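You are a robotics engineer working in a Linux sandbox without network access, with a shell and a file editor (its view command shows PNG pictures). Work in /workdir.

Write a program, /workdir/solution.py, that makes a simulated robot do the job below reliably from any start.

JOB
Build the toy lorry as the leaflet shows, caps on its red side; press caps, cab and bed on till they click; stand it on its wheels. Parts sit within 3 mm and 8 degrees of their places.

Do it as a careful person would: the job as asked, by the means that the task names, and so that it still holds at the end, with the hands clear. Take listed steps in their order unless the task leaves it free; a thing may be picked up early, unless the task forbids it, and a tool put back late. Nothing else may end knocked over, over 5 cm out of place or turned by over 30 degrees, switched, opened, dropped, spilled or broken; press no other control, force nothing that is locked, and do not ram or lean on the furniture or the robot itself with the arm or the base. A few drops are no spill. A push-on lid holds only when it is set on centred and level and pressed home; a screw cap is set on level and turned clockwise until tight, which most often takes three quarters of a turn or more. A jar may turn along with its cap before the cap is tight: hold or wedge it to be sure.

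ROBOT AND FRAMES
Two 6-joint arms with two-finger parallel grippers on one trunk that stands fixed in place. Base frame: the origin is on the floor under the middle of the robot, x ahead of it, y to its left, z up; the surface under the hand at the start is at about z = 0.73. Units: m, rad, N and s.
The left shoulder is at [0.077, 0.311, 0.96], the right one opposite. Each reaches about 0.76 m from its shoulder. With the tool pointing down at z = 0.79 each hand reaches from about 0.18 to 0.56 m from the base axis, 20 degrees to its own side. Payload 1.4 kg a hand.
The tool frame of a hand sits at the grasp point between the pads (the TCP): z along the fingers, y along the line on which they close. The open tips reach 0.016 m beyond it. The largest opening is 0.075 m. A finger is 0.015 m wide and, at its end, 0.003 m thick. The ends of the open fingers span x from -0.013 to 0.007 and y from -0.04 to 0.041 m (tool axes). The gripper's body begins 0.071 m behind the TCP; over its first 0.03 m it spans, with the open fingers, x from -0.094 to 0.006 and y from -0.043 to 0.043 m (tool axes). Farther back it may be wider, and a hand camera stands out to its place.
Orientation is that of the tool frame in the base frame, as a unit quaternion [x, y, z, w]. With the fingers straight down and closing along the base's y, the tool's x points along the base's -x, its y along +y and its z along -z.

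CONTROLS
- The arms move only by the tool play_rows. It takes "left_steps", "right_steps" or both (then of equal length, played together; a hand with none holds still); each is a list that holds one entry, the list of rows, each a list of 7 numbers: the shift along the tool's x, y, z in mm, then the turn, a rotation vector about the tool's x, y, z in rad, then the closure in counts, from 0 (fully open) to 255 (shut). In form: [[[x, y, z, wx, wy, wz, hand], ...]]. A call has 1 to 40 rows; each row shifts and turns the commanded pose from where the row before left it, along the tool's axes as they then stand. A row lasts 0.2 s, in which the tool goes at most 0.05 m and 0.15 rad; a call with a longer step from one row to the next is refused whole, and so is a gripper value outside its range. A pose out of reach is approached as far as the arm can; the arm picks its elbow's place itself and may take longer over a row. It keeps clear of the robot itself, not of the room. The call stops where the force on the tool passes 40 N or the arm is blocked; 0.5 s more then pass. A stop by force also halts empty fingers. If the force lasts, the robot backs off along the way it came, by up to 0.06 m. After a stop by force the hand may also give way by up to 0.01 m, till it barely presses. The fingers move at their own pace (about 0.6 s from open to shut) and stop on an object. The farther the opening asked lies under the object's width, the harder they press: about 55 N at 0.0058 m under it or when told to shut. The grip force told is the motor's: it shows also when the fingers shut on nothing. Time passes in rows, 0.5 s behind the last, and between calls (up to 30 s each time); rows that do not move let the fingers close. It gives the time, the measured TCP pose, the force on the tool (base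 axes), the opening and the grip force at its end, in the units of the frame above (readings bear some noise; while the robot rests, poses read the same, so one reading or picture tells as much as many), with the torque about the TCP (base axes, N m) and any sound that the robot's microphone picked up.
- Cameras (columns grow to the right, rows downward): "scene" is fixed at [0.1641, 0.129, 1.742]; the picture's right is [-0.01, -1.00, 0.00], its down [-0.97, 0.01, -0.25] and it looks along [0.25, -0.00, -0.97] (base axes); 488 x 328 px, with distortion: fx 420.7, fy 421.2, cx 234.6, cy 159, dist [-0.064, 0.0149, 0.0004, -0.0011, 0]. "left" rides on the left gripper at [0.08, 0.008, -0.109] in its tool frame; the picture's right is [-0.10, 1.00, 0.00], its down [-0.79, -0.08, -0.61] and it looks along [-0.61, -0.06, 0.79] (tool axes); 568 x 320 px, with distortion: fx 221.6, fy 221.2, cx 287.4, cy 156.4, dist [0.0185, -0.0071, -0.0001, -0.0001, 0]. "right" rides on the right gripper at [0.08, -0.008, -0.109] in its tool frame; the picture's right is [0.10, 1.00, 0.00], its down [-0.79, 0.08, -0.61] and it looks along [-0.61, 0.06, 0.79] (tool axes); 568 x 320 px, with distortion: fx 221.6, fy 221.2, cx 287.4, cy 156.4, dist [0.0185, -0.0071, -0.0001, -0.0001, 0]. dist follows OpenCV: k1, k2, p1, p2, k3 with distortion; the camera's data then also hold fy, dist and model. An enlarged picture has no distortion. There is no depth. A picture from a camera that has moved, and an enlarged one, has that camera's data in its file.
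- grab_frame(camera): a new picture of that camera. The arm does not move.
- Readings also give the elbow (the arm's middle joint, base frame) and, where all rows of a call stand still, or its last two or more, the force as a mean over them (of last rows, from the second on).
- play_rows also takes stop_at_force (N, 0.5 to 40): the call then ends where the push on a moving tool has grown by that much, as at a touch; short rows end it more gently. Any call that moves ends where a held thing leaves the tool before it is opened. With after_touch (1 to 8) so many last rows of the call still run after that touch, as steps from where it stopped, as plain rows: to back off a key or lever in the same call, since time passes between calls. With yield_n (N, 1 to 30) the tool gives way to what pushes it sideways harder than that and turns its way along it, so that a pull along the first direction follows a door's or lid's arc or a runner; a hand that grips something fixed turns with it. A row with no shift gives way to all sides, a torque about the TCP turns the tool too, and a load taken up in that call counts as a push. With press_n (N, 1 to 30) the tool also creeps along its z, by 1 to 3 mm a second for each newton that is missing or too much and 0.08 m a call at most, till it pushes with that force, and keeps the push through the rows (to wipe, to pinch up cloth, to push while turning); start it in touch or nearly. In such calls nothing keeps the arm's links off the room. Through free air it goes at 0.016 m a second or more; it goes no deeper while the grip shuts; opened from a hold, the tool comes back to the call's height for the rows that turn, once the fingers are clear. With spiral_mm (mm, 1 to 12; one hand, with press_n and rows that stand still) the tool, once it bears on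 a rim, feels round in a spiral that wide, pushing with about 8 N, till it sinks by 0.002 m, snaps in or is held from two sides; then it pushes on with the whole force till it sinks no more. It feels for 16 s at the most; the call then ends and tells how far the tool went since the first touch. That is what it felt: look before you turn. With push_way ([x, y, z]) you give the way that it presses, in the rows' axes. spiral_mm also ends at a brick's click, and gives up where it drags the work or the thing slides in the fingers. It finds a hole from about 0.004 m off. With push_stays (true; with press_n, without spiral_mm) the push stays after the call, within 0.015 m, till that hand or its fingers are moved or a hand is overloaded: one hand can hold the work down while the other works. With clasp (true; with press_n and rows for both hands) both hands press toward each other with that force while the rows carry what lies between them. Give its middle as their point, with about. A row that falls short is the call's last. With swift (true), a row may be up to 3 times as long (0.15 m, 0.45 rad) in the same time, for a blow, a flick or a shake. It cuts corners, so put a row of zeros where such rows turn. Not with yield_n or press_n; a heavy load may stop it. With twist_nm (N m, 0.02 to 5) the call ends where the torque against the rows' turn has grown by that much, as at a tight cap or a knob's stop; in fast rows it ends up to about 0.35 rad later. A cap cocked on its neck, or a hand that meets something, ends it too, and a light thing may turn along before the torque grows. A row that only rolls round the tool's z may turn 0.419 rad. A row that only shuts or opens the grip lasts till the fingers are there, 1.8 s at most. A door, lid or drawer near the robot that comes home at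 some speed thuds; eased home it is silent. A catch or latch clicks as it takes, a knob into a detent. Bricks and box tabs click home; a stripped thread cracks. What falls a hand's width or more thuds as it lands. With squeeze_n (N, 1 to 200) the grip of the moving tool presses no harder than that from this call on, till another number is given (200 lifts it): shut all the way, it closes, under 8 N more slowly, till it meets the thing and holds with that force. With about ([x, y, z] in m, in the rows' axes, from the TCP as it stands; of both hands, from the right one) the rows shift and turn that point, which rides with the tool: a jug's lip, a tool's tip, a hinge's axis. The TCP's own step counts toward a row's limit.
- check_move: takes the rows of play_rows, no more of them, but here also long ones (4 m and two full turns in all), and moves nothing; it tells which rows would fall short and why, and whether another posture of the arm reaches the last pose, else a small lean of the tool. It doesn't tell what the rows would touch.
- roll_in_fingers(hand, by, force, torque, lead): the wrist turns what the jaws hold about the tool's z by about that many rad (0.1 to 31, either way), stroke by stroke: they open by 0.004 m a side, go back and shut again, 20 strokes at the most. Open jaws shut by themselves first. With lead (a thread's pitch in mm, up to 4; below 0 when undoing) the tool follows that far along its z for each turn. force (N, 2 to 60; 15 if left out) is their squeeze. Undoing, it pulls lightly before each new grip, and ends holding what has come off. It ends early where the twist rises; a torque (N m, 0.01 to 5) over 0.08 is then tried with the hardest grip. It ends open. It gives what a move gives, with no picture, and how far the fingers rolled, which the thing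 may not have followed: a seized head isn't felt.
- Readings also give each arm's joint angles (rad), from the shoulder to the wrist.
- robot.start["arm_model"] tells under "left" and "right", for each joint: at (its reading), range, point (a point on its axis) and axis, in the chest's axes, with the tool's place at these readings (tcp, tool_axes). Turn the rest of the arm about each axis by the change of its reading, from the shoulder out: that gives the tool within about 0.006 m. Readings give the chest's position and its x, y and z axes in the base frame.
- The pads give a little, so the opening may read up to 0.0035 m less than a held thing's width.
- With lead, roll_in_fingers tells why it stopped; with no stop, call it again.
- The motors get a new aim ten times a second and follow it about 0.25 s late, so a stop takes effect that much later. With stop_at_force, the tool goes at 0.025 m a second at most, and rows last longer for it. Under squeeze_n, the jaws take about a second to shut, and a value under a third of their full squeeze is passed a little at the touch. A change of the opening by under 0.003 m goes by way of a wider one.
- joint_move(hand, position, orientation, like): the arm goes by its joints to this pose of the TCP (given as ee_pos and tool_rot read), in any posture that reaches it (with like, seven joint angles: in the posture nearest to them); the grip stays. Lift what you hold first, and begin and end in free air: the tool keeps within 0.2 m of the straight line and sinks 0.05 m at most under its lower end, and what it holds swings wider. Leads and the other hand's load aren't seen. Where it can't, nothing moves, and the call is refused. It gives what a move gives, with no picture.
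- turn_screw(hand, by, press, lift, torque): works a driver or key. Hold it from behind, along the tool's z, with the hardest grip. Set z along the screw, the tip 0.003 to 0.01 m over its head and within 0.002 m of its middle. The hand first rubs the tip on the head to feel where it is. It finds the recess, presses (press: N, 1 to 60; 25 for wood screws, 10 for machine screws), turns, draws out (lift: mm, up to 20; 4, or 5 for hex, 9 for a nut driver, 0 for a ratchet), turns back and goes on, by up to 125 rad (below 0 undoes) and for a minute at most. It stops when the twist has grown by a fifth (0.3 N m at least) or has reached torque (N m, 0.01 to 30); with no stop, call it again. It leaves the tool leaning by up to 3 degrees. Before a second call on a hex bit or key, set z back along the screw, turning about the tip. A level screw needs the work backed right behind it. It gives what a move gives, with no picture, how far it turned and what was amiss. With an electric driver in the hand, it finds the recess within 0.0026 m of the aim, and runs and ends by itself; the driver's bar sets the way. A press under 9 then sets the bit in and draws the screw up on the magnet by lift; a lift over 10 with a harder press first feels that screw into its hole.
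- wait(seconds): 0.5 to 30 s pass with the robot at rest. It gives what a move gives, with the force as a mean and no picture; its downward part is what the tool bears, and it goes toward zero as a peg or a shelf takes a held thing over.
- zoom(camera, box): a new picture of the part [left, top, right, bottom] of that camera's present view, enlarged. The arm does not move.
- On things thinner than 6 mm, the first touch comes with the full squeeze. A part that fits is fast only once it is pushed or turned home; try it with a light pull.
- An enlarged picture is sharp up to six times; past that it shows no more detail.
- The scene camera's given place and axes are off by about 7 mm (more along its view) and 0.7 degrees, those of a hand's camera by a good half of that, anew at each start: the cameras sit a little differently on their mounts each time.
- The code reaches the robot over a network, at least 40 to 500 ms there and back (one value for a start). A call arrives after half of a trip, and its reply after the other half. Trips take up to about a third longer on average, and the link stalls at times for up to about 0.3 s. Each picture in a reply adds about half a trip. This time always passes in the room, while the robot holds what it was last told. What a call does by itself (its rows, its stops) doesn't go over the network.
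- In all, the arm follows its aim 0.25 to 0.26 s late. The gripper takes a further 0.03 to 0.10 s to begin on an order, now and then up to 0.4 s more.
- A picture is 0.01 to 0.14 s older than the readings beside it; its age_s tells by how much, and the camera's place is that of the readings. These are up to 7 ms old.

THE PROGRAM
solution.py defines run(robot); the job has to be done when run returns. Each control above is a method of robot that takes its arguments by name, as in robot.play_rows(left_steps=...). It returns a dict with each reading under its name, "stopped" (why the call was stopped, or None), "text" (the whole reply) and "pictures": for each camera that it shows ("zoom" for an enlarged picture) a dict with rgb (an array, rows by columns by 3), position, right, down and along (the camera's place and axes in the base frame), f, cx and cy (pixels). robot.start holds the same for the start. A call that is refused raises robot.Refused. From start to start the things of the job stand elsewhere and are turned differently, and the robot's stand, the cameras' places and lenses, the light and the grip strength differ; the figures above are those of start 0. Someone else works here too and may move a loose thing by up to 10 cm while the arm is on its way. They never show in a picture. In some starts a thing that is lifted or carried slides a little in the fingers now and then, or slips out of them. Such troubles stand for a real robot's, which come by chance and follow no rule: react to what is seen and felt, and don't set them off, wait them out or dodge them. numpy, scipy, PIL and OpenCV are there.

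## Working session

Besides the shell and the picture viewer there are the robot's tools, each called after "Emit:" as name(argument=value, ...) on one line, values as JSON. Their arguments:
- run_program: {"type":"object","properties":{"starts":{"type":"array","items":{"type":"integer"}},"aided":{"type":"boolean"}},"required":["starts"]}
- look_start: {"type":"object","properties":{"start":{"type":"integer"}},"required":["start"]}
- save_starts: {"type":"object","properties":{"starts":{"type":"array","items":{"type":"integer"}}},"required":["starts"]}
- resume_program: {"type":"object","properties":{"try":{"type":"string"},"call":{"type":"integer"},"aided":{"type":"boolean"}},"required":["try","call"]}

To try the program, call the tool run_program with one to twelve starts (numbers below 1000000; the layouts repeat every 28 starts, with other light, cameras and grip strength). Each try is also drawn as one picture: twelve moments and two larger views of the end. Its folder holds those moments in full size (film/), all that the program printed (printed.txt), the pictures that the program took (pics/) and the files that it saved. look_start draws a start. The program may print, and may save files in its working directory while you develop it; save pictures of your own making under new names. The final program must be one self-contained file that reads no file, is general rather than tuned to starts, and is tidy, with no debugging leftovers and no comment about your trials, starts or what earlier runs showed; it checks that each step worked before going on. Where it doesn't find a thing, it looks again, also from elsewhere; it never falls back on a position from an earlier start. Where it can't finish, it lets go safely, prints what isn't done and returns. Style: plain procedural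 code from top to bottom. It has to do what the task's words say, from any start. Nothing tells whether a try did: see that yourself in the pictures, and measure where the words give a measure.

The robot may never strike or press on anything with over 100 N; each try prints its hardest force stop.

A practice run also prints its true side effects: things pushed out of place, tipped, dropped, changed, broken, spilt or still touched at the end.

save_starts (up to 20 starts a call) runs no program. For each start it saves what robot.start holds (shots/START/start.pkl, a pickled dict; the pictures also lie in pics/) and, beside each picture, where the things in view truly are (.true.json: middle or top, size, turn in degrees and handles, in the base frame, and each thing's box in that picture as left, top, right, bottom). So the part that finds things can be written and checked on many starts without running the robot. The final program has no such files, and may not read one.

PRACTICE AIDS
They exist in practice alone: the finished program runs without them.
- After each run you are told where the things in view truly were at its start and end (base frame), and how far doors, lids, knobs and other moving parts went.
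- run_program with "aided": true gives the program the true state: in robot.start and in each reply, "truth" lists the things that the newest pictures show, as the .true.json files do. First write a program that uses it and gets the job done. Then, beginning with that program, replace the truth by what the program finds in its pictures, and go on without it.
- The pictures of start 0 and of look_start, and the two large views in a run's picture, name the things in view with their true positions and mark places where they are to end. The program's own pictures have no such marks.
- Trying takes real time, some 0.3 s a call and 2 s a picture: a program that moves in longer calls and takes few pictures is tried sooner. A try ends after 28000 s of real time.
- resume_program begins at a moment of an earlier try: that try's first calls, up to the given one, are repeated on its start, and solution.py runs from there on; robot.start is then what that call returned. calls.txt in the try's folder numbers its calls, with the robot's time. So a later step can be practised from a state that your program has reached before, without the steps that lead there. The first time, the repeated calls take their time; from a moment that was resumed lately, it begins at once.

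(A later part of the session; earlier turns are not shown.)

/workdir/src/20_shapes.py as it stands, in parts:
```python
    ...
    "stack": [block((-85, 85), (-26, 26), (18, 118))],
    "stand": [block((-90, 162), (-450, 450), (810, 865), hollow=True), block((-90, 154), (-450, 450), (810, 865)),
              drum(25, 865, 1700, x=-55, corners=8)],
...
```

```bash
cd /workdir && cat src/70_planning.py src/80_handling.py
```

```text
# ---------------------------------------------------------------- choosing a grip and a posture
# A place lists the poses on its parent at which a part may end, each with a cost. From `rise` above
# them the part is clear of the axle or the pegs; it may be let go up to `slide` above them.

FINGER_ENDS = np.array([(7, 0, 16), (-4.9, 0, 16), (-9, 0, 7)]) * MM
BEST_UP = leaning((0, 0, 0), 0, 15 * DEG)[2, :3]
SPARE_OPENING, RELEASE_OPENING = 18 * MM, 10 * MM
LOOK_HEIGHT = 35 * MM
LEANS = [*range(-180, 180, 10), 45, 53.5, 58]
WEAK_GRIP = 8


def turns(kind):
    """The turns about its own z that leave a part looking the same."""
    step = 15 if kind in ROUND else 180 if kind == "bed" else 360
    return [pose(R=turn_z(angle * DEG)) for angle in range(0, 360, step)]


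def symmetries(kind):
    over = pose((0, 0, HEIGHT[kind]), turn_x(np.pi))
    return turns(kind) + [turn @ over for turn in turns(kind) if kind in ("wheel", "spacer")]


def pinches(kind):
    """Frames on a part along whose y the fingers can close, each with the width there and a cost.

    The weak ones, near an edge, serve to fetch a part that lies at the end of the arm's reach."""
    width, across, upright = WIDTH[kind] / MM, turn_z(np.pi / 2), np.eye(3)
    if kind in ROUND:
        listed = [((0, 0, 7), upright, width, 0), ((2 + 0.28 * width, 0, 7), upright, width, WEAK_GRIP)]
    elif kind == "chassis":
        listed = [((x, 0, 11), upright, width, min((x / 12)**2, WEAK_GRIP)) for x in (0, -15, 15, -60, 60)]
    elif kind == "cab":
        listed = [((0, 0, 27), upright, width, 0), ((0, 0, 20), across, 60, 3)]
        listed += [(at, upright, width, WEAK_GRIP) for at in ((-24, 0, 42), (24, 0, 22))]
    else:
        listed = [((x, 0, 21), upright, width, abs(x) / 6) for x in (0, -36, 36)]
        listed += [((x, 25, 26), upright, 4, WEAK_GRIP) for x in (-30, 0, 30)]
        listed += [((48, y, 26), across, 4, WEAK_GRIP) for y in (-6, 6)]
    return [(pose(np.multiply(at, MM), R), width * MM, cost) for at, R, width, cost in listed]


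def grips(thing):
    """Ways to hold a thing as it lies, from above or from the side: the tool's pose on it, the width, and a cost."""
    up, found = where(thing)[2, :3].round(), []
    floor = (corners_of(thing, np.eye(4)) @ up).min() + (3.5 if thing.kind == "cap" else 2.5) * MM
    for (frame, width, cost), side, lean in itertools.product(pinches(thing.kind), (0, np.pi), LEANS):
        T = frame @ leaning((0, 0, 0), side, lean * DEG) @ pose(-PINCH)
        if T[:3, 2] @ up < -0.45:
            low = (apply(T, FINGER_ENDS) @ up).min()
            found.append(Record(T=shifted(T, max(floor - low, 0) * up), width=width, cost=cost))
        elif abs(T[:3, 1] @ up) > 0.9 and thing.kind == "chassis" and abs(np.cos(lean * DEG)) > 0.4:
            found.append(Record(T=T, width=width, cost=cost))
    return found


def is_level(T):
    return T[2, 2] > -0.3


def way_out(T, rise):
    """Two steps from the tool pose T: one that draws the fingers clear, and one to where the hand can look from."""
    if is_level(T):
        return np.array([-22 * MM * T[:3, 2], -50 * MM * T[:3, 2] + 70 * MM * UP])
    return np.outer([rise, rise + LOOK_HEIGHT], UP)


def height_of(thing):
    return np.ptp(corners_of(thing, where(thing))[:, 2])


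def strain(arm, T):
    """A cost that grows as a joint nears its end; endless where the arm cannot reach T."""
    q = joint_angles(arm.hand, T)
    read = q - arm.x[OFFSET]
    room = np.minimum(np.minimum(q, read) - JOINT_LOW, JOINT_HIGH - np.maximum(q, read)) - [0, 0, 0, 0, 0.12, 0]
    return np.inf if room.min() < 0.03 else np.sum(0.12 / room)


def crowding(scene, arm, T, on_tool):
    """A cost that grows as the arm at T comes near things; endless where it may touch them."""
    free = freedom(scene, arm_spheres(arm.hand, joint_angles(arm.hand, T), on_tool))
    return np.inf if free.min() < 0.35 else 15 * np.sum(np.maximum(1 - free, 0)**2)


def best_stance(arm, scene, on_tool, options, rise, slide=None):
    """The cheapest of these (cost, tool pose, item) to come in to. A part that is put has a slide."""
    def path_crowding(stance):
        steps = list(np.outer(np.linspace(stance.low, rise + LOOK_HEIGHT, 2 + int(rise / (25 * MM))), UP))
        if is_level(stance.T):
            steps = steps[:1 if slide is None else None] + list(steps[0] + way_out(stance.T, rise))
        worst = 0
        for T in (shifted(stance.T, step) for step in steps):
            if worst < np.inf:
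                worst = max(worst, crowding(scene, arm, T, on_tool) + strain(arm, T) / 2)
        return worst

    stances = []
    for cost, T, item in options:
        cost += 8 * norm(T[2, :3] - BEST_UP)**2 + strain(arm, shifted(T, (rise + LOOK_HEIGHT) * UP)) / 4
        for low in np.arange(0, (slide or 0) + MM, 6 * MM) if cost < np.inf else ():
            stances.append((cost + low / (15 * MM) + strain(arm, shifted(T, low * UP)) / 4, Record(T=T, item=item, low=low)))
    return cheapest(stances, path_crowding)


def wide_enough(width, spare):
    return min(width + spare, FULL_OPENING)


def plan_pick(arm, thing, grip, scene):
    """The cost of taking the thing with this grip, and the stance, whose item is the thing's turn that suits best."""
    T = where(thing)
    options = [(0, T @ turn @ grip.T, turn) for turn in symmetries(thing.kind) if T[2, :3] @ turn[:3, :3] @ T[2, :3] > 0.97]
    on_tool = hand_spheres(round(wide_enough(grip.width, SPARE_OPENING) / MM))
    return best_stance(arm, scene, on_tool, options, height_of(thing))


def plan_put(arm, place, grip, scene):
    """The cost of bringing a part held with this grip to the place, and the stance, whose item is its pose there."""
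    frame = where(place.parent)
    on_tool = hand_spheres(round(wide_enough(grip.width, RELEASE_OPENING) / MM))
    options = [(cost, frame @ T @ grip.T, T) for cost, T in place.poses]
    return best_stance(arm, scene, on_tool, options, place.rise, place.slide)


def scene_at(w, arm, thing, without=()):
    return obstacles(w, arm, ROOM_TO_WORK, [base_of(w, thing)], without)


def ways_to_take(w, thing, any_grip, without=()):
    """Each arm with each grip on the thing, and what that costs."""
    found = []
    for arm in w.arms.values():
        scene = scene_at(w, arm, thing, without)
        for grip in grips(thing):
            if any_grip or grip.cost < WEAK_GRIP:
                cost = grip.cost + 0.7 * (arm is not w.busy) + w.variety * w.dice.random()
                found.append((cost + plan_pick(arm, thing, grip, scene)[0], (arm, grip)))
    return found


def plan_move(w, thing, place, without=(), like=None):
    """The cheapest way for one arm to take the thing to the place, as if the things in `without` were gone."""
    scenes = {arm: obstacles(w, arm, ROOM_TO_WORK, [base_of(w, place.parent)], [thing, *without])
              for arm in w.arms.values()}
    if like:
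        ways = [(plan_pick(like.arm, thing, like.grip, scene_at(w, like.arm, thing, without))[0], (like.arm, like.grip))]
    else:
        ways = ways_to_take(w, thing, place.parent is w.table, without)
    cost, way = cheapest(ways, lambda way: plan_put(way[0], place, way[1], scenes[way[0]])[0])
    arm, grip = way or (None, None)
    return Record(cost=cost, thing=thing, place=place, arm=arm, grip=grip)


# ---------------------------------------------------------------- the places of the parts

MIDDLE = (0.38, 0)
STOPS = (MIDDLE, (0.38, 0.22), (0.38, -0.22))


def place_on_axle(kind, axle, height):
    rise = AXLE_LENGTH - height
    return Record(kind=kind, parent=axle, poses=[(0, pose((0, 0, height)) @ turn) for turn in turns(kind)],
                  rise=rise, slide=0 if kind == "cap" else np.clip(rise - 25 * MM, 0, 42 * MM), clicks=kind == "cap")


def place_for_chassis(jig, height):
    red_side_up = pose((0, -AXLE_HEIGHT, JIG_TOP + height + CHASSIS_WIDTH / 2), turn_x(-np.pi / 2))
    return Record(kind="chassis", parent=jig, poses=[(0, pose(R=turn_z(a)) @ red_side_up) for a in (0, np.pi)],
                  rise=AXLE_LENGTH - height, slide=30 * MM, clicks=False)


def place_on_deck(kind, chassis):
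    x = np.mean(PEGS[2:] if kind == "cab" else PEGS[:2]) * MM
    return Record(kind=kind, parent=chassis, poses=[(0, pose((x, 0, CHASSIS_DECK)) @ turn) for turn in turns(kind)],
                  rise=PEG_LENGTH, slide=0, clicks=True)


def place_on_table(w, thing, spots):
    poses = [(cost, T @ turn) for cost, T in spots if cost < np.inf for turn in turns(thing.kind)]
    return Record(kind=thing.kind, parent=w.table, poses=poses, rise=10 * MM, slide=0, clicks=False)


def free_spots(w, thing, rests, around):
    """For each rest and turn, the best free pose near the point `around` on the part of the table where the kit lay."""
    scene = obstacles(w, w.busy, 70 * MM, [w.table], [thing])
    points, found = load_spheres(w, thing, np.eye(4))[:, :3], []
    grid = [(20 * norm(np.subtract(spot, around)), spot)
            for spot in itertools.product(np.arange(0.2, 0.7, 0.025), np.arange(-0.4, 0.41, 0.025))]
    for rest in rests:
        for yaw in range(0, 360, 360 if thing.kind in ROUND and abs(rest[2, 2]) > 0.9 else 30):
            T = pose(R=turn_z(yaw * DEG)) @ rest

            def lack_of_room(spot):
                spheres = np.pad(apply(T, points) + (*spot, TABLE_Z), ((0, 0), (0, 1)))
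                if (spheres[:, :2] @ w.bench[:, :2].T + w.bench[:, 2]).max() > 10 * MM:
                    return np.inf
                free = freedom(scene, spheres)[1:].min()
                return 12 * max(1 - free, 0)**2 if free > 0.15 else np.inf

            cost, spot = cheapest(grid, lack_of_room)
            if spot is not None:
                found.append((cost, shifted(T, (*spot, 0))))
    return found


# ---------------------------------------------------------------- choosing the next move

EASY, HARD, DETOUR = 25, 45, 8


def cost_of(move):
    return move.cost


def plan_stop(w, thing, rests, later, without=()):
    """The cheapest move of the thing to a free spot on the table; later() gives the cost of what is to follow."""
    moves, now = [], (thing.parent, thing.T)
    for around in STOPS:
        spots = []
        for cost, T in free_spots(w, thing, rests, around):
            thing.parent, thing.T = w.table, T
            spots.append((cost + later(), T))
            thing.parent, thing.T = now
        moves.append(plan_move(w, thing, place_on_table(w, thing, spots), without))
        if moves[-1].cost < HARD:
            break
    return min(moves, key=cost_of)


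def plan_route(w, things, place, without):
    """The first move on the cheapest route of one of these things to the place: straight, or by way of the table."""
    options = [(20 * norm(where(thing)[:2, 3] - where(place.parent)[:2, 3]) + 5 * thing.failures, thing)
               for thing in things]
    straight = functools.lru_cache(None)(lambda thing: plan_move(w, thing, place, without))
    best = straight(cheapest(options, lambda thing: straight(thing).cost)[1] or things[0])
    for _, thing in sorted(options, key=lambda option: option[0]):
        if best.cost > (EASY if best.place is place else HARD):
            stop = plan_stop(w, thing, w.rests[thing.kind][:1],
                             lambda: DETOUR + plan_move(w, thing, place, without).cost, without)
            best = min(best, stop, key=cost_of)
    return best


def cost_when_built(w, thing):
    """What it would cost to take the thing with the whole stack on the jig."""
    stack = add_thing(w, "stack", w.jig, np.eye(4), spread(0, 0))
    costs = [cost for cost, _ in ways_to_take(w, thing, False)]
    drop_thing(w, stack)
    return min(costs)


def next_move(w, things, plan):
    """The move that plan(without) gives; where other loose parts are in its way, one that clears a part away."""
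    move = plan([])
    others = [thing for kind in PARTS for thing in loose(w, kind) if thing not in things and not children(w, thing)]
    if move.cost < HARD or not others:
        return move
    wanted = plan(others)

    def cost_with(other):
        return plan_move(w, wanted.thing, wanted.place, [t for t in others if t is not other], wanted).cost

    if wanted.cost + 2 * DETOUR < move.cost:
        blocker = max(others, key=cost_with)
        aside = plan_stop(w, blocker, w.rests[blocker.kind][:1], lambda: cost_with(blocker) - wanted.cost)
        return aside if aside.cost < np.inf else move
    return move


# ---------------------------------------------------------------- taking and putting

SEARCH = np.array([0, 0, 1.5, -1.5, 3, -3]) * MM
PRESSES = (7, 11, 16, 22)
AXLE_TIPS_Z = TABLE_Z + JIG_TOP + AXLE_LENGTH
SEATED = spread(0.3, (0.5, 0.5, 0))


def stand_off(w, arm, T):
    """Travels to the pose from which the hand goes in and to which it comes back, and looks round."""
    travel(w, arm, joint_angles(arm.hand, T))
    arm.way_back = [T]
    notice(w, picture(w, arm))


def back_out(w, arm):
    glide(w, arm, *arm.way_back)
    arm.way_back = []


def need_room(arm, scene, T, opening):
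    if strain(arm, T) + crowding(scene, arm, T, hand_spheres(round(opening / MM))) == np.inf:
        raise Setback("the hand has no room to go in")


def come_in(w, arm, aim, about, steps):
    """Brings the tool to each of these steps away from aim() and looks from there. Gives what it saw last."""
    for step in steps:
        glide(w, arm, shifted(aim(), step))
        seen = measure_all(w, picture(w, arm, about()))
    return seen


def settle(w, arm, goal, tolerance):
    """Corrects the tool's pose until it is at the goal. The height counts half."""
    for _ in range(4):
        if norm(difference(goal, where(arm)) * (1, 1, 0.5, 0.03, 0.03, 0.04)) > tolerance:
            glide(w, arm, goal)


def take_hold(w, arm, thing, grip):
    """Shuts the fingers, which centre the thing and turn it square to them."""
    set_opening(w, arm, 0)
    if not 0.9 * grip.width - 2.5 * MM < arm.opening < grip.width + 2 * MM:
        thing.failures += 1
        loosen(w, thing, lying_spread(thing.kind, where(thing)) / 10)
        raise Setback(f"the fingers missed the {thing.kind}")
    hand_over(w, thing, arm)
    loosen(w, thing, spread((0.3, 10, 0.3), (10, 0.7, 10)))
    bound = [1, 3, 5]
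    weight = np.diag(spread(0.2, 0.3)[bound]**-2)
    miss = difference(inverse(grip.T), thing.T)[bound]
    learn(w, np.eye(len(w.P))[rows_of(w, thing)[bound]], weight, weight @ miss)
    arm.width = grip.width


def pick(w, arm, thing, grip):
    def aim():
        return where(thing) @ grip.T

    def about():
        return corners_of(thing, where(thing))

    call_on(w, arm)
    _, stance = plan_pick(arm, thing, grip, scene_at(w, arm, thing))
    thing.T = thing.T @ stance.item
    clear, far = way_out(aim(), height_of(thing))
    lift = norm(clear)
    if base_of(w, thing) is w.jig and not children(w, thing):
        lift = AXLE_TIPS_Z - about()[:, 2].min()
    set_opening(w, arm, wide_enough(grip.width, SPARE_OPENING))
    stand_off(w, arm, shifted(aim(), far))
    if thing not in w.things or thing not in measure_all(w, picture(w, arm, about())):
        lose(w, thing, "is not where it was")
    need_room(arm, scene_at(w, arm, thing), aim(), arm.opening)
    come_in(w, arm, aim, about, [(clear + far) / 2, clear] if is_level(aim()) else [clear])
    arm.way_back.insert(0, shifted(aim(), clear))
    seen = come_in(w, arm, aim, about, [5 * MM * clear / norm(clear)])
    settle(w, arm, aim(), 1.5 * MM)
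    if thing not in seen + measure_all(w, picture(w, arm, about())):
        lose(w, thing, "does not show between the fingers")
    settle(w, arm, aim(), 2.2 * MM)
    take_hold(w, arm, thing, grip)
    arm.way_back = [shifted(where(arm), (lift + 15 * MM) * UP)]
    back_out(w, arm)
    measure_all(w, picture(w, arm, about()))


def height_above(arm, T):
    return where(arm)[2, 3] - T[2, 3]


def has_clicked(w):
    return "snap" in w.heard or "click" in w.heard


def press_home(w, arm, forces):
    """Presses harder and harder until there is a click."""
    for force in forces:
        if not has_clicked(w):
            push_down(w, arm, force)
    push_down(w, arm, 0)
    return has_clicked(w)


def enter(w, arm, aim, about, place):
    """Lowers the held part onto the axle or the pegs. If it bears on their ends, tries again close by."""
    for offset in SEARCH:
        if children(w, arm)[0] not in come_in(w, arm, aim, about, np.outer(place.rise + np.array([11, 5]) * MM, UP)):
            continue
        sight = camera_pose(arm)[:3, 2] * (1, 1, 0)
        goal = shifted(aim(), offset * sight / norm(sight))
        settle(w, arm, shifted(goal, (place.rise + 4 * MM) * UP), 1.2 * MM)
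        glide(w, arm, shifted(goal, (place.rise + MM) * UP), shifted(goal, (place.rise - 16 * MM) * UP))
        depth = place.rise - height_above(arm, aim())
        if press_home(w, arm, PRESSES if depth > 3.5 * MM else PRESSES[:1]) if place.clicks else depth > 7 * MM:
            return
    raise Setback(f"the {place.kind} does not go on")


def put(w, arm, thing, place):
    def aim():
        return where(place.parent) @ stance.item @ inverse(thing.T)

    def about():
        return np.vstack([corners_of(thing, T) for T in (where(thing), where(place.parent) @ stance.item)])

    base, opening = base_of(w, place.parent), wide_enough(arm.width, RELEASE_OPENING)
    held = Record(T=inverse(thing.T), width=arm.width)
    _, stance = plan_put(arm, place, held, obstacles(w, arm, ROOM_TO_WORK, [base]))
    if stance is None:
        raise Setback(f"the {thing.kind} lies badly in the fingers")
    stand_off(w, arm, shifted(aim(), (place.rise + LOOK_HEIGHT) * UP))
    seen = measure_all(w, picture(w, arm, about()))
    seen += come_in(w, arm, aim, about, [(place.rise + 22 * MM) * UP])
    if base.kind == "chassis" and not set(seen) & set(family(w, base)):
        lose(w, base, "is not where it stood")
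    need_room(arm, obstacles(w, arm, ROOM_TO_WORK, [base]), shifted(aim(), stance.low * UP), opening)
    if base is w.table:
        come_in(w, arm, aim, about, [place.rise * UP])
        glide(w, arm, shifted(aim(), -4 * MM * UP))
    else:
        w.heard, w.brought = "", stance.item
        enter(w, arm, aim, about, place)
        if not place.clicks:
            glide(w, arm, shifted(aim(), stance.low * UP))
    push_down(w, arm, 0)
    seat(w, thing, place.parent, stance.item, spread((4, 4, 0.3), (0.3, 0.3, 3)) if base is w.table else SEATED)
    arm.way_back = [shifted(where(arm), step) for step in way_out(where(arm), max(place.rise - stance.low, height_of(thing)))]
    set_opening(w, arm, opening)
    back_out(w, arm)


def free_hand(w):
    """After a setback: takes the hand back out the way it came, and puts what it holds on the table."""
    arm = w.busy
    if arm.way_back:
        push_down(w, arm, 0)
        if not children(w, arm):
            set_opening(w, arm, wide_enough(arm.opening, RELEASE_OPENING))
        back_out(w, arm)
    for thing in children(w, arm):
        spots = [(cost + 10 * (1 - T[2, 2]), T)
                 for around in STOPS for cost, T in free_spots(w, thing, w.rests[thing.kind], around)]
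        put(w, arm, thing, place_on_table(w, thing, spots))
```

```bash
cd /workdir && cat src/90_run.py src/dev.py; cat t_plan.py t_why.py t_list.py build.py
```

```text
# ---------------------------------------------------------------- the steps of the leaflet

STACK = (("wheel", 0), ("spacer", 14), ("chassis", 28), ("spacer", 72), ("wheel", 86), ("cap", 101.5))
STANDING = pose((0, 0, 15.5 * MM))
ATTEMPTS, MOST_MOVES = 8, 6


def carry_out(w, move):
    pick(w, move.arm, move.thing, move.grip)
    put(w, move.arm, move.thing, move.place)


def bring_near(w):
    """Parts that the growing stack would put out of reach are first laid where they are easy to take."""
    for thing in loose(w, "wheel") + loose(w, "spacer") + loose(w, "cap"):
        later = functools.partial(cost_when_built, w, thing)
        for _ in range(MOST_MOVES):
            if thing not in w.things or later() < EASY:
                break
            move = next_move(w, [thing], functools.partial(plan_stop, w, thing, w.rests[thing.kind][:1], later))
            if move.cost == np.inf:
                break
            carry_out(w, move)


def part_at(w, place):
    """The part that shows where one was last brought to this place, or near there. None if there is none."""
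    if w.brought is None:
        return None
    there = [thing for thing in children(w, place.parent)
             if thing.kind == place.kind and norm(thing.T[:3, 3] - w.brought[:3, 3]) < 30 * MM]
    thing = there[0] if there else add_thing(w, place.kind, place.parent, w.brought, SEATED)
    if place.clicks and has_clicked(w):
        measure_all(w, picture(w, w.busy, corners_of(thing, where(thing))))
        return thing
    for doubt in (spread(0, 0), spread((2, 2, 10), (4, 4, 0))):
        loosen(w, thing, doubt)
        if look_for(w, thing):
            return thing
    drop_thing(w, thing)
    w.brought = None
    return None


def fit_part(w, place):
    """Brings a part to the place, with such moves before as that takes, and checks that it is home."""
    for _ in range(MOST_MOVES):
        there = part_at(w, place)
        if there and (has_clicked(w) if place.clicks else abs(there.T[2, 3] - w.brought[2, 3]) < 3 * MM):
            return
        things = [there] if there else find(w, place.kind)
        move = next_move(w, things, functools.partial(plan_route, w, things, place))
        if move.cost == np.inf:
            search(w, place.kind, len(things) + 1)
            raise Setback(f"no hand can bring a {place.kind} to its place")
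        carry_out(w, move)
    raise Setback(f"the {place.kind} does not get home")


def fit_on_axle(w, kind, number, height):
    fit_part(w, place_on_axle(kind, w.axles[number], height))


def fit_chassis(w, height):
    fit_part(w, place_for_chassis(w.jig, height))


def model_lorry(w, chassis):
    """From now on the wheels and caps go with the chassis, which hangs in the play of their bores when it stands."""
    for thing in [thing for thing in w.things if thing.kind in ROUND or thing.parent is chassis]:
        if thing in w.things:
            drop_thing(w, thing)
    play = spread((0.4, 1.2, 0.3 if is_standing(w, chassis) else 3), (1.5, 0, 1.5))
    for x, (kind, height) in itertools.product((-AXLE_X, AXLE_X), STACK):
        if kind != "chassis":
            hang = (1.5 if kind == "wheel" else 0.5) * MM
            add_thing(w, kind, chassis, pose((x, (50 - height) * MM, AXLE_HEIGHT + hang), turn_x(np.pi / 2)), play)
    for kind in w.on_deck:
        add_thing(w, kind, chassis, place_on_deck(kind, chassis).poses[0][1], SEATED)
    w.rests["chassis"] = [STANDING]


def is_standing(w, chassis):
    return chassis.parent is w.table and chassis.T[2, 2] > 0.98


def stand_lorry(w):
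    """Stands the lorry on its wheels, if it isn't, where the cab and the bed are easy to bring. Gives its chassis."""
    def cost_of_deck():
        return sum(min(plan_move(w, thing, place_on_deck(kind, chassis)).cost, HARD) / 4
                   for kind in ("cab", "bed") for thing in loose(w, kind)[:1])

    chassis = ([thing for thing in children(w, w.jig) if thing.kind == "chassis"] or find(w, "chassis"))[0]
    if not children(w, chassis):
        model_lorry(w, chassis)
    if not is_standing(w, chassis):
        move = next_move(w, [chassis], functools.partial(plan_stop, w, chassis, [STANDING], cost_of_deck))
        if move.cost == np.inf:
            raise Setback("no hand can lift the lorry")
        carry_out(w, move)
        if move.thing is not chassis:
            return stand_lorry(w)
        model_lorry(w, chassis)
        if not look_for(w, chassis):
            lose(w, chassis, "does not stand where it was put")
    return chassis


def fit_on_deck(w, kind):
    fit_part(w, place_on_deck(kind, stand_lorry(w)))
    w.on_deck.append(kind)


def clear_hands(w):
    for arm in w.arms.values():
        park(w, arm)


def leaflet_steps():
    steps = [("find the jig and the parts", survey), ("bring the far parts near", bring_near)]
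    for layer, (kind, height) in enumerate(STACK, 1):
        if kind == "chassis":
            steps.append(("put the chassis on the axles", fit_chassis, height * MM))
        else:
            steps += [(f"put a {kind} on axle {number + 1} (layer {layer})", fit_on_axle, kind, number, height * MM)
                      for number in (0, 1)]
    steps.append(("stand the lorry on its wheels", stand_lorry))
    return steps + [(f"press the {kind} on", fit_on_deck, kind) for kind in ("cab", "bed")]


def persist(w, step, *details):
    """Does a step. After a setback it frees the hand and tries again, each time with more variety."""
    w.brought, w.heard = None, ""
    for attempt in range(ATTEMPTS):
        w.variety = 2 * attempt
        try:
            free_hand(w)
            step(w, *details)
            return True
        except (Setback, w.robot.Refused) as trouble:
            print(f"Setback: {trouble}.")
    return False


def new_world(robot):
    w = Record(robot=robot, things=[], arms={}, P=np.zeros((48, 48)), heard="", on_deck=[], variety=0,
               dice=np.random.default_rng(0), last_seen=dict.fromkeys(PARTS, MIDDLE),
               rests={kind: [resting(kind, np.eye(3))] for kind in [*PARTS, "jig"]})
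    at_rest = robot.wait(seconds=2)
    for number, hand in enumerate(HANDS):
        lens, tool = robot.grab_frame(camera=hand)["pictures"][hand], reading_pose(at_rest, hand)
        q = joint_angles(hand, tool)
        w.busy = w.arms[hand] = Record(
            kind="arm", hand=hand, x=np.zeros(24), rows=24 * number + np.arange(24), q=q, aim=q, way=np.zeros(6),
            adrift=False, way_back=[], closure=0, lens=lens, gains=np.ones(3), mount=inverse(tool) @ picture_pose(lens))
    start_filter(w)
    take_readings(w, at_rest)
    w.table = add_thing(w, "table", None, pose((0, 0, TABLE_Z)), spread(0, 0))
    add_thing(w, "stand", None, np.eye(4), spread(0, 0))
    return w


def run(robot):
    w, steps = new_world(robot), leaflet_steps()
    while steps and persist(w, *steps[0][1:]):
        steps.pop(0)
    if not persist(w, clear_hands):
        steps.append(("take the hands clear",))
    print("Not done: " + "; ".join(step[0] for step in steps) if steps else "The lorry is built and stands on its wheels.")
import pickle, time, sys, traceback, types
np.set_printoptions(precision=1, suppress=True, linewidth=200)
NAMES={'toy wheel':'wheel','short spacer':'spacer','red cap':'cap','lorry chassis':'chassis','lorry cab':'cab','load bed':'bed','steel axle':'axle'}
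DEV=Record(calls=0,truth=[],t=0,log=open('log.txt','w'),texts=open('texts.txt','w'),shots=True,seen='',place=None,step=0)
sys.modules['rec']=types.ModuleType('rec'); sys.modules['rec'].Record=Record; Record.__module__='rec'
def restore(robot,path):
    DEV.calls,DEV.step,w=pickle.load(open(path,'rb')); w.robot=Spy(robot); return w
def say(*a):
    print('%4d %5.0f'%(DEV.calls,DEV.t),*a,file=DEV.log,flush=True)
class Spy:
    def __init__(s,robot): s.r=robot; s.start=robot.start; s.Refused=robot.Refused
    def __getattr__(s,name):
        def call(**k):
            DEV.calls+=1
            r=getattr(s.r,name)(**k); DEV.t=r.get('t',DEV.t)
            if r.get('truth'): DEV.truth=r['truth']
            if name!='zoom': print(DEV.calls,name,{a:b for a,b in k.items() if 'steps' not in a},r['text'],file=DEV.texts,flush=True)
            if r.get('stopped'): say('STOPPED',r['stopped'])
            for l in r['text'].splitlines():
                if l.startswith('heard'): say('HEARD',l)
            return r
        return call
def true_of(t):
    c=where(t)@np.r_[0,0,0.051 if t.kind=='axle' else 0.0125 if t.kind=='chassis' else HEIGHT[t.kind]/2,1]
    L=[x for x in DEV.truth if NAMES.get(x['name'])==t.kind]
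    if not L: return None,c[:3]
    return min(L,key=lambda x:norm(np.array(x['centre'])-c[:3])),c[:3]
def wrap(name,before=None,after=None):
    f=globals()[name]
    def g(*a,**k):
        if before: before(*a,**k)
        r=f(*a,**k)
        if after: after(r,*a,**k)
        return r
    globals()[name]=g
def dump(w,name):
    r=w.robot; w.robot=None
    pickle.dump((DEV.calls,DEV.step,w),open(name,'wb')); w.robot=r
def overlay(w,view):
    im=np.clip(255*(np.clip(view.rgb[:,:,::-1],0,255)/255)**0.7,0,255).astype(np.uint8).copy(); C=camera_pose(view.arm)
    for t in w.things:
        if t.kind in PLAINEST_FIRST and t.shapes:
            p,n,k,sh=outline(view,t,inverse(C)@where(t),solids_in_view(w,view,t))
            for u in pixels(view,p): cv2.circle(im,tuple(int(x) for x in np.rint(u)),1,(0,255,0),-1)
    cv2.imwrite('o%04d.jpg'%view.call,im,[cv2.IMWRITE_JPEG_QUALITY,85])
def _pic(v,w,arm,about=None): v.call=DEV.calls
wrap('picture',after=_pic)
def _fit(r,w,view,thing,*a,**k): thing.last=r and tuple(round(float(x),2) for x in (r.support,r.surprise,r.share))
wrap('fit',after=_fit)
def _ma(r,w,view):
    if DEV.shots and hasattr(w,'jig'): overlay(w,view)
    DEV.seen=' '.join('%s%s%.2f/%.1f'%(t.kind[:3],'+' if t in r else '-',*t.last[:2]) for t in w.things if getattr(t,'last',None) and (t.last[2]>0.3 or t in r))
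wrap('measure_all',after=_ma)
def relerr(w,arm):
    s=''
    for t in children(w,arm):
        P=DEV.place
        if P is None or P.parent is w.table: continue
        o=P.parent if P.parent.kind!='jig' else w.axles[0]
        (a,ca),(b,cb)=true_of(t),true_of(o)
        if a and b: s+=' err%s tilt%s/%s'%(((ca-cb)-(np.array(a['centre'])-b['centre']))/MM,a['tilt'],b['tilt'])
    return s
def _ci(r,w,arm,aim,about,steps):
    miss=difference(shifted(aim(),steps[-1]),where(arm))
    say(' in h%.0f miss'%(norm(steps[-1])/MM),miss[:3]/MM,relerr(w,arm),'|',DEV.seen)
wrap('come_in',after=_ci)
def _st0(w,arm,goal,tol): DEV.c0=DEV.calls
def _st(r,w,arm,goal,tol): say(' settled',DEV.calls-DEV.c0,difference(goal,where(arm))[:3]/MM)
wrap('settle',_st0,_st)
def _ha(r,arm,T): say(' height %.1f of %.1f'%(r/MM,DEV.place.rise/MM),'side',(where(arm)-T)[:2,3]/MM,'F',arm.force)
wrap('height_above',after=_ha)
def _pd(r,w,arm,force):
    P=DEV.place; t=children(w,arm)
    say(' push',force,'F',arm.force,'at',(inverse(where(P.parent))@where(t[0]))[:3,3]/MM if P and t else '')
wrap('push_down',after=_pd)
def _pick(w,arm,thing,grip): DEV.place=None; say('PICK',thing.kind,arm.hand,where(thing)[:3,3]*1000,'up',where(thing)[2,:3],'dir',thing.direction,'gripcost %.1f w%.0f'%(grip.cost,grip.width/MM))
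def _picked(r,w,arm,thing,grip): say(' held',arm.opening/MM,difference(thing.T,inverse(grip.T))[:3]/MM,difference(thing.T,inverse(grip.T))[3:]/DEG,thing.last)
wrap('pick',_pick,_picked)
def _so(r,w,arm,T): say(' at lean %.0f q'%(np.arccos(-T[2,2])/DEG),(arm.q/DEG).round(),'|',DEV.seen)
wrap('stand_off',after=_so)
def _put(w,arm,thing,place,*a): DEV.place=place; say('PUT',thing.kind,'on',place.parent.kind)
wrap('put',_put)
def _lf(r,w,thing): say(' look_for',thing.kind,r,thing.T[:3,3]/MM,DEV.seen)
wrap('look_for',after=_lf)
def table_list(w): return ' '.join('%s%d(%.0f,%.0f%s)'%(t.kind[:3],t.seen,*(t.T[:2,3]*1000),'' if t.T[2,2]>0.9 else ' up%s'%t.T[2,:3].round()) for t in children(w,w.table))
def _se0(w,kind,count): DEV.c1=DEV.calls
def _se(r,w,kind,count):
    if DEV.calls>DEV.c1: say('SEARCHED',kind,count,'calls',DEV.calls-DEV.c1,table_list(w))
wrap('search',_se0,_se)
def _sv(r,w): say('SURVEY',table_list(w))
wrap('survey',after=_sv)
def _nm0(*a): DEV.cpu=time.process_time()
def _nm(r,*a): say('MOVE cost %.1f'%r.cost,(r.thing.kind,r.place.parent.kind) if r.cost<np.inf else '','cpu %.0f'%(time.process_time()-DEV.cpu))
wrap('next_move',_nm0,_nm)
def _as(r,w,view,thing,found):
    if r is not found: say('SLID',thing.kind,difference(inverse(where(view.arm))@r.pose,thing.T)/np.r_[[MM]*3,[DEG]*3],'%.2f/%.1f -> %.2f/%.1f'%(found.support,found.surprise,r.support,r.surprise))
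wrap('after_slide',after=_as)
def _ti(r,w,view,kind,starts,unseen):
    if r and hasattr(w,'bench'): say('NOTICED',kind,r.T[:3,3]/MM,r.T[2,:3],r.seen,r.last)
wrap('take_in',after=_ti)
def _ps(w,step,*d): say('STEP',DEV.step,step.__name__,*d,'cpu %.0f'%time.process_time()); dump(w,'w%04d.pkl'%DEV.calls); DEV.step+=1
wrap('persist',_ps)
def _sb(self,*a): Exception.__init__(self,*a); say('SETBACK',*a)
Setback.__init__=_sb
_run,_new_world,_steps=run,new_world,leaflet_steps
def run(robot):
    global new_world,leaflet_steps
    if RESUME:
        w=restore(robot,'/workdir/runs/'+RESUME); new_world=lambda r:w; leaflet_steps=lambda first=DEV.step:_steps()[first:]
    try: _run(Spy(robot))
    except Exception:
        say('CRASH',traceback.format_exc()); raise
RESUME=None
from t_off import *
import time
def truth_world(s):
    w=Record(things=[],arms={},P=np.zeros((48,48)),busy=None,variety=0,dice=np.random.default_rng(0),on_deck=[],last_seen={},rests={k:[resting(k,np.eye(3))] for k in PARTS})
    for k,h in enumerate(HANDS):
        w.busy=w.arms[h]=Record(kind='arm',hand=h,x=np.zeros(24),rows=np.arange(24)+24*k,q=PARKED*[OUTWARD[h],1,1,1,1,1],opening=0.0)
    start_filter(w); w.table=add_thing(w,'table',None,pose((0,0,.73)),spread(0,0)); add_thing(w,'stand',None,np.eye(4),spread(0,0))
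    T=truth(s); ax=[t for t in T if t['name']=='steel axle']; c=np.mean([t['centre'] for t in ax],0)
    w.jig=add_thing(w,'jig',w.table,pose((c[0],c[1],0),turn_z(ax[0]['yaw']*DEG)),spread(0,0))
    w.axles=[add_thing(w,'axle',w.jig,pose((x*AXLE_X,0,JIG_TOP)),spread(0,0)) for x in (-1,1)]
    add_thing(w,'leaflet',w.table,w.jig.T@pose((0,0.15,0),turn_x(LEAFLET_SLOPE)),spread(0,0))
    for t in T:
        k=NAMES.get(t['name'])
        if k and k!='axle': add_thing(w,k,w.table,pose((*t['centre'][:2],0),turn_z(t['yaw']*DEG)),spread(0,0)).direction=99
    w.bench=ConvexHull(np.vstack([corners_of(t,where(t)) for t in children(w,w.table) if t.kind!='leaflet'])[:,:2]).equations
    return w
OUT=[]
def fake_carry(w,m):
    c,st=plan_pick(m.arm,m.thing,m.grip,scene_at(w,m.arm,m.thing)); c2,s2=plan_put(m.arm,m.place,m.grip,obstacles(w,m.arm,ROOM_TO_WORK,[base_of(w,m.place.parent)],[m.thing]))
    OUT.append('%s%s:%s%.0f%s/l%.0f'%(m.thing.kind[:3],'>T(%.2f,%.2f)'%tuple(s2.item[:2,3]) if m.place.parent is w.table else '',m.arm.hand[0].upper(),m.cost,'w' if m.grip.cost>=8 else '',np.arccos(-st.T[2,2])/DEG))
    w.busy=m.arm; seat(w,m.thing,m.place.parent,s2.item,spread(0,0))
    if m.place.parent is not w.table: w.brought=s2.item; w.heard='snap'
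core.carry_out=fake_carry; core.look_for=lambda w,t:True; core.search=lambda *a:None; core.measure_all=core.picture=lambda *a:None
if __name__=='__main__':
  for s in [int(a) for a in sys.argv[1:]] or range(14):
    w=truth_world(s); t0=time.time(); OUT.clear()
    for name,step,*d in leaflet_steps()[1:]:
        w.brought,w.heard=None,''
        try: step(w,*d)
        except Setback as e: OUT.append('-' if 'to be seen' in str(e) else 'FAIL(%s)'%e)
    print(s,' '.join(OUT),'%.0fs'%(time.time()-t0),flush=True)
from t_plan import *
def why(w,thing,top=6):
    rows=[]
    for arm in w.arms.values():
        sc=scene_at(w,arm,thing)
        for g in grips(thing):
            for turn in symmetries(thing.kind):
                T0=where(thing)
                if T0[2,:3]@turn[:3,:3]@T0[2,:3]<0.97: continue
                T=T0@turn@g.T; res=[]
                on=hand_spheres(round(wide_enough(g.width,SPARE_OPENING)/MM))
                for h in [0*UP,*way_out(T,height_of(thing))]:
                    Th=shifted(T,h); q=joint_angles(arm.hand,Th); room=np.minimum(q-JOINT_LOW,JOINT_HIGH-q)-[0,0,0,0,.12,0]
                    fr=freedom(sc,arm_spheres(arm.hand,q,on)); res.append((room.min()-9*(q[2]<0.25),room.argmin(),fr.min(),fr.argmin(),q))
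                bad=sum(max(0.03-r[0],0)*10+max(0.35-r[2],0)*0.3 for r in res)
                rows.append((bad,arm.hand,g.cost,g.width,T[:3,2].round(2),[(round(r[0],2),int(r[1]),round(r[2],2),sc.poses[r[3]][:3,3].round(2).tolist()) for r in res],(res[0][4]/DEG).round()))
    for r in sorted(rows,key=lambda r:r[0])[:top]: print('%.2f %s c%.0f w%.3f'%r[:4],*r[4:])
def stack_up(w):
    for name,step,*d in leaflet_steps()[1:13]:
        w.brought,w.heard=None,''
        try: step(w,*d)
        except Setback as e: pass
if __name__=='__main__':
    s=int(sys.argv[1]); w=truth_world(s)
    if sys.argv[2]=='lorry':
        stack_up(w)
        ch=[t for t in w.things if t.kind=='chassis'][0]; model_lorry(w,ch); print(where(ch).round(3)); why(w,ch)
    else:
        t=min(loose(w,sys.argv[2]),key=lambda t:norm(t.T[:2,3]-np.array(sys.argv[3:5],float))); print(t.T[:2,3]); why(w,t,6)
from t_off import *
for s in range(14):
    T=truth(s); out=[]
    ax=[t for t in T if t['name']=='steel axle']
    c=np.mean([t['centre'] for t in ax],0)
    out.append('JIG %.3f,%.3f y%.0f'%(c[0],c[1],ax[0]['yaw']))
    for t in T:
        k=NAMES.get(t['name'],t['name'])
        if k=='axle': continue
        out.append('%s %.2f,%.2f'%(k[:3],*t['centre'][:2])+(' y%.0f'%t['yaw'] if k in('cab','bed','chassis') else ''))
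    print(s,' | '.join(sorted(out)))
import glob,sys
src=''.join(open(f).read() for f in sorted(glob.glob('/workdir/src/[0-9]*.py')))
open('/workdir/core.py','w').write(src)
if len(sys.argv)>1 and sys.argv[1]=='final': open('/workdir/solution.py','w').write(src)
elif len(sys.argv)>1: open('/workdir/solution.py','w').write(src+'\n\n'+open('/workdir/src/dev.py').read()+'\n'+''.join(a+'\n' for a in sys.argv[2:]))
```

```bash
cd /workdir && sed -i 's/block((-90, 154), (-450, 450), (810, 865))/block((-90, 150), (-450, 450), (810, 865))/' src/20_shapes.py && sed -i 's/return np.array(\[-22 \* MM \* T\[:3, 2\], -50 \* MM \* T\[:3, 2\] + 70 \* MM \* UP\])/return np.array([-20 * MM * T[:3, 2], -35 * MM * T[:3, 2] + 80 * MM * UP])/' src/70_planning.py && python3 build.py dev && export OMP_NUM_THREADS=1 && (python3 t_plan.py 1 & python3 t_plan.py 3; wait); python3 t_list.py
```

```text
1 whe:R5/l40 whe:R4/l30 spa:L3/l20 spa:L2/l20 cha:R20/l10 spa:L8/l20 - whe:L1/l20 whe:L1/l20 cap:L1/l20 cap:R2/l20 cha>T(0.32,-0.05):R24/l90 cab:R2/l10 bed:R4/l10 15s
3 whe>T(0.45,0.08):R7/l30 whe:L4/l30 whe:R4/l30 spa:L3/l30 spa:L4/l40 cha:L19/l0 spa:L2/l30 spa:L4/l40 whe:L3/l30 FAIL(no hand can bring a wheel to its place) cap:L2/l30 cap:R3/l30 cha>T(0.38,0.00):R20/l90 cab:R1/l20 bed:R1/l10 21s
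0 JIG 0.500,0.060 y-90 | bed 0.32,-0.04 y-25 | cab 0.33,0.17 y-44 | cap 0.23,-0.12 | cap 0.47,-0.19 | cha 0.56,-0.08 y-95 | spa 0.29,0.29 | spa 0.33,0.45 | spa 0.53,0.19 | spa 0.55,0.25 | whe 0.28,0.37 | whe 0.39,0.05 | whe 0.39,0.29 | whe 0.46,0.50
1 JIG 0.450,0.110 y-90 | bed 0.23,-0.32 y-22 | cab 0.47,-0.19 y-94 | cap 0.28,0.16 | cap 0.36,-0.30 | cha 0.28,-0.06 y-48 | spa 0.17,0.35 | spa 0.34,0.28 | spa 0.42,0.28 | whe 0.27,0.23 | whe 0.32,0.34 | whe 0.39,0.11 | whe 0.49,0.47
2 JIG 0.550,-0.090 y-90 | bed 0.60,-0.27 y-54 | cab 0.31,-0.22 y-127 | cap 0.46,-0.23 | cap 0.51,-0.27 | cha 0.42,-0.04 y-76 | spa 0.43,-0.24 | spa 0.48,0.12 | spa 0.49,-0.16 | spa 0.50,0.01 | whe 0.32,-0.12 | whe 0.41,0.19 | whe 0.55,0.14 | whe 0.58,0.22
3 JIG 0.550,0.010 y-90 | bed 0.43,-0.18 y117 | cab 0.59,-0.32 y-8 | cap 0.43,-0.09 | cap 0.44,-0.01 | cha 0.36,0.11 y80 | spa 0.37,0.44 | spa 0.51,0.14 | spa 0.54,0.23 | spa 0.55,0.18 | whe 0.31,-0.02 | whe 0.50,0.06 | whe 0.61,0.04 | whe 0.66,0.40
4 JIG 0.550,-0.040 y-90 | bed 0.56,-0.28 y62 | cab 0.41,-0.19 y-15 | cap 0.34,-0.20 | cap 0.46,-0.27 | cha 0.32,-0.04 y-116 | spa 0.41,-0.08 | spa 0.42,0.20 | spa 0.46,0.02 | spa 0.60,0.18 | whe 0.33,0.14 | whe 0.43,0.34 | whe 0.49,0.09 | whe 0.56,0.28
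5 JIG 0.500,-0.040 y-90 | bed 0.41,-0.36 y176 | cab 0.34,-0.21 y-152 | cap 0.41,-0.29 | cap 0.50,-0.20 | cha 0.37,0.01 y65 | spa 0.42,-0.11 | spa 0.42,-0.21 | spa 0.57,0.01 | whe 0.36,0.23 | whe 0.43,0.40 | whe 0.45,0.30 | whe 0.54,0.24
6 JIG 0.500,0.010 y-90 | bed 0.32,-0.12 y83 | cab 0.29,-0.32 y169 | cap 0.38,-0.06 | cap 0.41,-0.36 | cha 0.39,0.07 y66 | lea 0.74,0.12 | spa 0.28,-0.03 | spa 0.40,0.20 | spa 0.42,-0.07 | whe 0.29,0.08 | whe 0.30,0.29 | whe 0.39,0.37 | whe 0.53,0.28
7 JIG 0.523,0.113 y-45 | bed 0.62,-0.05 y94 | cab 0.41,-0.09 y-141 | cap 0.51,-0.16 | cap 0.69,0.02 | cha 0.43,0.03 y137 | sma 0.32,0.73 | spa 0.26,0.19 | spa 0.38,0.17 | spa 0.48,0.27 | spa 0.55,0.20 | whe 0.24,0.26 | whe 0.33,-0.01 | whe 0.36,0.24 | whe 0.43,0.13
8 JIG 0.650,0.010 y-90 | bed 0.52,-0.28 y21 | cab 0.44,-0.46 y-149 | cap 0.41,0.07 | cap 0.58,-0.17 | cha 0.50,-0.07 y-164 | spa 0.42,0.41 | spa 0.46,0.24 | spa 0.51,0.18 | spa 0.60,0.16 | whe 0.46,0.31 | whe 0.47,0.09 | whe 0.58,0.23 | whe 0.73,0.09
9 JIG 0.500,0.060 y-90 | bed 0.56,-0.13 y15 | cab 0.32,-0.24 y29 | cap 0.23,-0.19 | cap 0.33,-0.33 | cha 0.37,0.01 y-139 | spa 0.40,0.22 | spa 0.47,-0.07 | spa 0.57,0.41 | spa 0.60,0.03 | whe 0.32,0.16 | whe 0.36,0.29 | whe 0.42,0.17 | whe 0.59,0.21
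10 JIG 0.550,-0.090 y-90 | bed 0.32,-0.46 y-77 | cab 0.44,-0.26 y150 | cap 0.49,-0.17 | cap 0.51,-0.39 | cha 0.37,-0.06 y109 | spa 0.41,0.14 | spa 0.44,0.24 | spa 0.46,-0.05 | spa 0.49,-0.01 | whe 0.35,0.28 | whe 0.60,0.31 | whe 0.61,0.08 | whe 0.62,-0.18
11 JIG 0.594,0.043 y-45 | bed 0.78,-0.24 y60 | cab 0.51,-0.03 y-22 | cap 0.63,-0.10 | cap 0.70,-0.33 | cha 0.38,0.00 y58 | spa 0.37,0.33 | spa 0.46,0.12 | spa 0.55,0.16 | whe 0.21,0.19 | whe 0.34,0.13 | whe 0.41,-0.12 | whe 0.51,-0.23
12 JIG 0.500,-0.040 y-90 | bed 0.35,-0.28 y18 | cab 0.56,-0.30 y-41 | cap 0.30,-0.15 | cap 0.40,-0.41 | cha 0.30,0.06 y97 | lea 0.67,0.00 | spa 0.22,0.23 | spa 0.37,0.02 | spa 0.41,-0.03 | spa 0.54,0.16 | whe 0.30,0.26 | whe 0.30,0.38 | whe 0.43,0.25 | whe 0.45,0.36
13 JIG 0.450,-0.090 y-90 | bed 0.51,-0.36 y151 | cab 0.30,-0.23 y-62 | cap 0.36,-0.13 | cap 0.37,-0.35 | cha 0.49,0.14 y-132 | lea 0.69,-0.04 | spa 0.28,-0.10 | spa 0.32,0.34 | spa 0.41,0.02 | spa 0.62,0.23 | whe 0.20,0.01 | whe 0.30,-0.04 | whe 0.36,0.12 | whe 0.37,0.24
```

Emit:
run_program(starts=[9,4,0], aided=true)

```text
start 9: the program ran to its end; ended at 1476 s after 1181 calls; force stops 0; side effects: none; picture: runs/020_start9/film.png
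truly, at the start (base frame, m): lorry chassis middle [0.369, 0.006, 0.742], turned -139.0 degrees; steel axle middle [0.5, 0.115, 0.799], turned -90.0 degrees; toy wheel middle [0.322, 0.164, 0.737], turned -168.0 degrees; short spacer middle [0.566, 0.411, 0.737], turned -126.0 degrees; toy wheel middle [0.59, 0.214, 0.737], turned -35.0 degrees; short spacer middle [0.473, -0.071, 0.737], turned -164.0 degrees; steel axle middle [0.5, 0.005, 0.799], turned -90.0 degrees; toy wheel middle [0.357, 0.289, 0.737], turned 17.0 degrees; short spacer middle [0.4, 0.221, 0.737], turned 69.0 degrees; toy wheel middle [0.423, 0.165, 0.737], turned -23.0 degrees; short spacer middle [0.596, 0.029, 0.737], turned 88.0 degrees; red cap middle [0.327, -0.334, 0.737], turned 72.0 degrees; red cap middle [0.23, -0.188, 0.737], turned -122.0 degrees; lorry cab middle [0.321, -0.245, 0.755], turned 29.0 degrees; load bed middle [0.562, -0.126, 0.744], turned 15.0 degrees
truly, at the end (base frame, m): lorry chassis middle [0.339, 0.09, 0.758], turned 89.0 degrees; steel axle middle [0.34, 0.145, 0.755], turned 89.0 degrees; toy wheel middle [0.383, 0.144, 0.756], turned 89.0 degrees; short spacer middle [0.369, 0.034, 0.755], turned 89.0 degrees; toy wheel middle [0.295, 0.035, 0.756], turned 89.0 degrees; short spacer middle [0.309, 0.035, 0.755], turned 89.0 degrees; steel axle middle [0.339, 0.034, 0.755], turned 90.0 degrees; toy wheel middle [0.383, 0.034, 0.756], turned 90.0 degrees; short spacer middle [0.31, 0.145, 0.755], turned -90.0 degrees; toy wheel middle [0.296, 0.145, 0.756], turned 90.0 degrees; red cap middle [0.398, 0.144, 0.755], turned 90.0 degrees; lorry cab middle [0.369, -0.223, 0.755], turned -1.0 degrees; load bed middle [0.562, -0.126, 0.744], turned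 15.0 degrees
Setback: the cab does not go on.
Setback: the cab does not go on.
Setback: the cab does not go on.
Setback: the cab has slipped out of the fingers.
Setback: the cab does not go on.
Setback: the cab does not go on.
Setback: the cab does not go on.
Setback: the cab does not go on.
Not done: press the cab on; press the bed on

start 4: the program ran to its end; ended at 767 s after 653 calls; force stops 0; side effects: none; picture: runs/020_start4/film.png
truly, at the start (base frame, m): lorry chassis middle [0.322, -0.036, 0.742], turned -116.0 degrees; steel axle middle [0.55, 0.015, 0.799], turned -90.0 degrees; toy wheel middle [0.494, 0.093, 0.737], turned 84.0 degrees; short spacer middle [0.459, 0.018, 0.737], turned 36.0 degrees; toy wheel middle [0.427, 0.342, 0.737], turned 103.0 degrees; short spacer middle [0.6, 0.176, 0.737], turned -134.0 degrees; steel axle middle [0.55, -0.095, 0.799], turned -90.0 degrees; toy wheel middle [0.329, 0.137, 0.737], turned 15.0 degrees; short spacer middle [0.42, 0.201, 0.737], turned -98.0 degrees; toy wheel middle [0.557, 0.277, 0.737], turned 12.0 degrees; short spacer middle [0.411, -0.081, 0.737], turned -113.0 degrees; red cap middle [0.455, -0.266, 0.737], turned 148.0 degrees; red cap middle [0.338, -0.197, 0.737], turned -125.0 degrees; lorry cab middle [0.415, -0.193, 0.755], turned -15.0 degrees; load bed middle [0.561, -0.284, 0.744], turned 62.0 degrees
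truly, at the end (base frame, m): lorry chassis middle [0.375, 0.022, 0.758], turned 93.0 degrees; steel axle middle [0.371, 0.077, 0.755], turned -87.0 degrees; toy wheel middle [0.328, 0.074, 0.756], turned 93.0 degrees; short spacer middle [0.342, 0.075, 0.755], turned -88.0 degrees; toy wheel middle [0.421, -0.031, 0.756], turned 92.0 degrees; short spacer middle [0.401, 0.078, 0.755], turned -87.0 degrees; steel axle middle [0.378, -0.033, 0.755], turned -87.0 degrees; toy wheel middle [0.334, -0.035, 0.756], turned -87.0 degrees; short spacer middle [0.407, -0.032, 0.755], turned -87.0 degrees; toy wheel middle [0.415, 0.079, 0.756], turned -87.0 degrees; short spacer middle [0.348, -0.034, 0.755], turned -88.0 degrees; red cap middle [0.436, -0.03, 0.755], turned -87.0 degrees; red cap middle [0.43, 0.08, 0.755], turned -87.0 degrees; lorry cab middle [0.372, 0.075, 0.789], turned 93.0 degrees; load bed middle [0.376, -0.011, 0.778], turned 93.0 degrees
Setback: the spacer is not where it was.
Setback: the cab does not go on.
The lorry is built and stands on its wheels.

start 0: the program ran to its end; ended at 808 s after 668 calls; force stops 0; side effects: none; picture: runs/020_start0/film.png
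truly, at the start (base frame, m): lorry chassis middle [0.557, -0.081, 0.742], turned -95.0 degrees; steel axle middle [0.5, 0.115, 0.799], turned -90.0 degrees; toy wheel middle [0.386, 0.287, 0.737], turned 50.0 degrees; short spacer middle [0.525, 0.187, 0.737], turned 155.0 degrees; toy wheel middle [0.464, 0.497, 0.737], turned -38.0 degrees; short spacer middle [0.331, 0.445, 0.737], turned -121.0 degrees; steel axle middle [0.5, 0.005, 0.799], turned -90.0 degrees; toy wheel middle [0.284, 0.368, 0.737], turned -120.0 degrees; short spacer middle [0.548, 0.253, 0.737], turned 114.0 degrees; toy wheel middle [0.39, 0.05, 0.737], turned -10.0 degrees; short spacer middle [0.293, 0.287, 0.737], turned 14.0 degrees; red cap middle [0.235, -0.123, 0.737], turned -151.0 degrees; red cap middle [0.47, -0.187, 0.737], turned 27.0 degrees; lorry cab middle [0.334, 0.167, 0.755], turned -44.0 degrees; load bed middle [0.321, -0.043, 0.744], turned -25.0 degrees
truly, at the end (base frame, m): lorry chassis middle [0.363, 0.077, 0.758], turned 153.0 degrees; steel axle middle [0.315, 0.103, 0.755], turned -27.0 degrees; toy wheel middle [0.295, 0.064, 0.756], turned 153.0 degrees; short spacer middle [0.399, 0.026, 0.755], turned 153.0 degrees; toy wheel middle [0.335, 0.142, 0.756], turned -27.0 degrees; short spacer middle [0.328, 0.129, 0.755], turned 153.0 degrees; steel axle middle [0.412, 0.053, 0.755], turned 153.0 degrees; toy wheel middle [0.433, 0.092, 0.756], turned 153.0 degrees; short spacer middle [0.301, 0.077, 0.755], turned 153.0 degrees; toy wheel middle [0.392, 0.014, 0.756], turned -27.0 degrees; short spacer middle [0.426, 0.079, 0.755], turned -27.0 degrees; red cap middle [0.342, 0.155, 0.755], turned -27.0 degrees; red cap middle [0.439, 0.105,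 0.755], turned -27.0 degrees; lorry cab middle [0.316, 0.102, 0.789], turned 153.0 degrees; load bed middle [0.393, 0.062, 0.778], turned -27.0 degrees
Setback: the cab does not go on.
Setback: the chassis is not where it stood.
The lorry is built and stands on its wheels.
```

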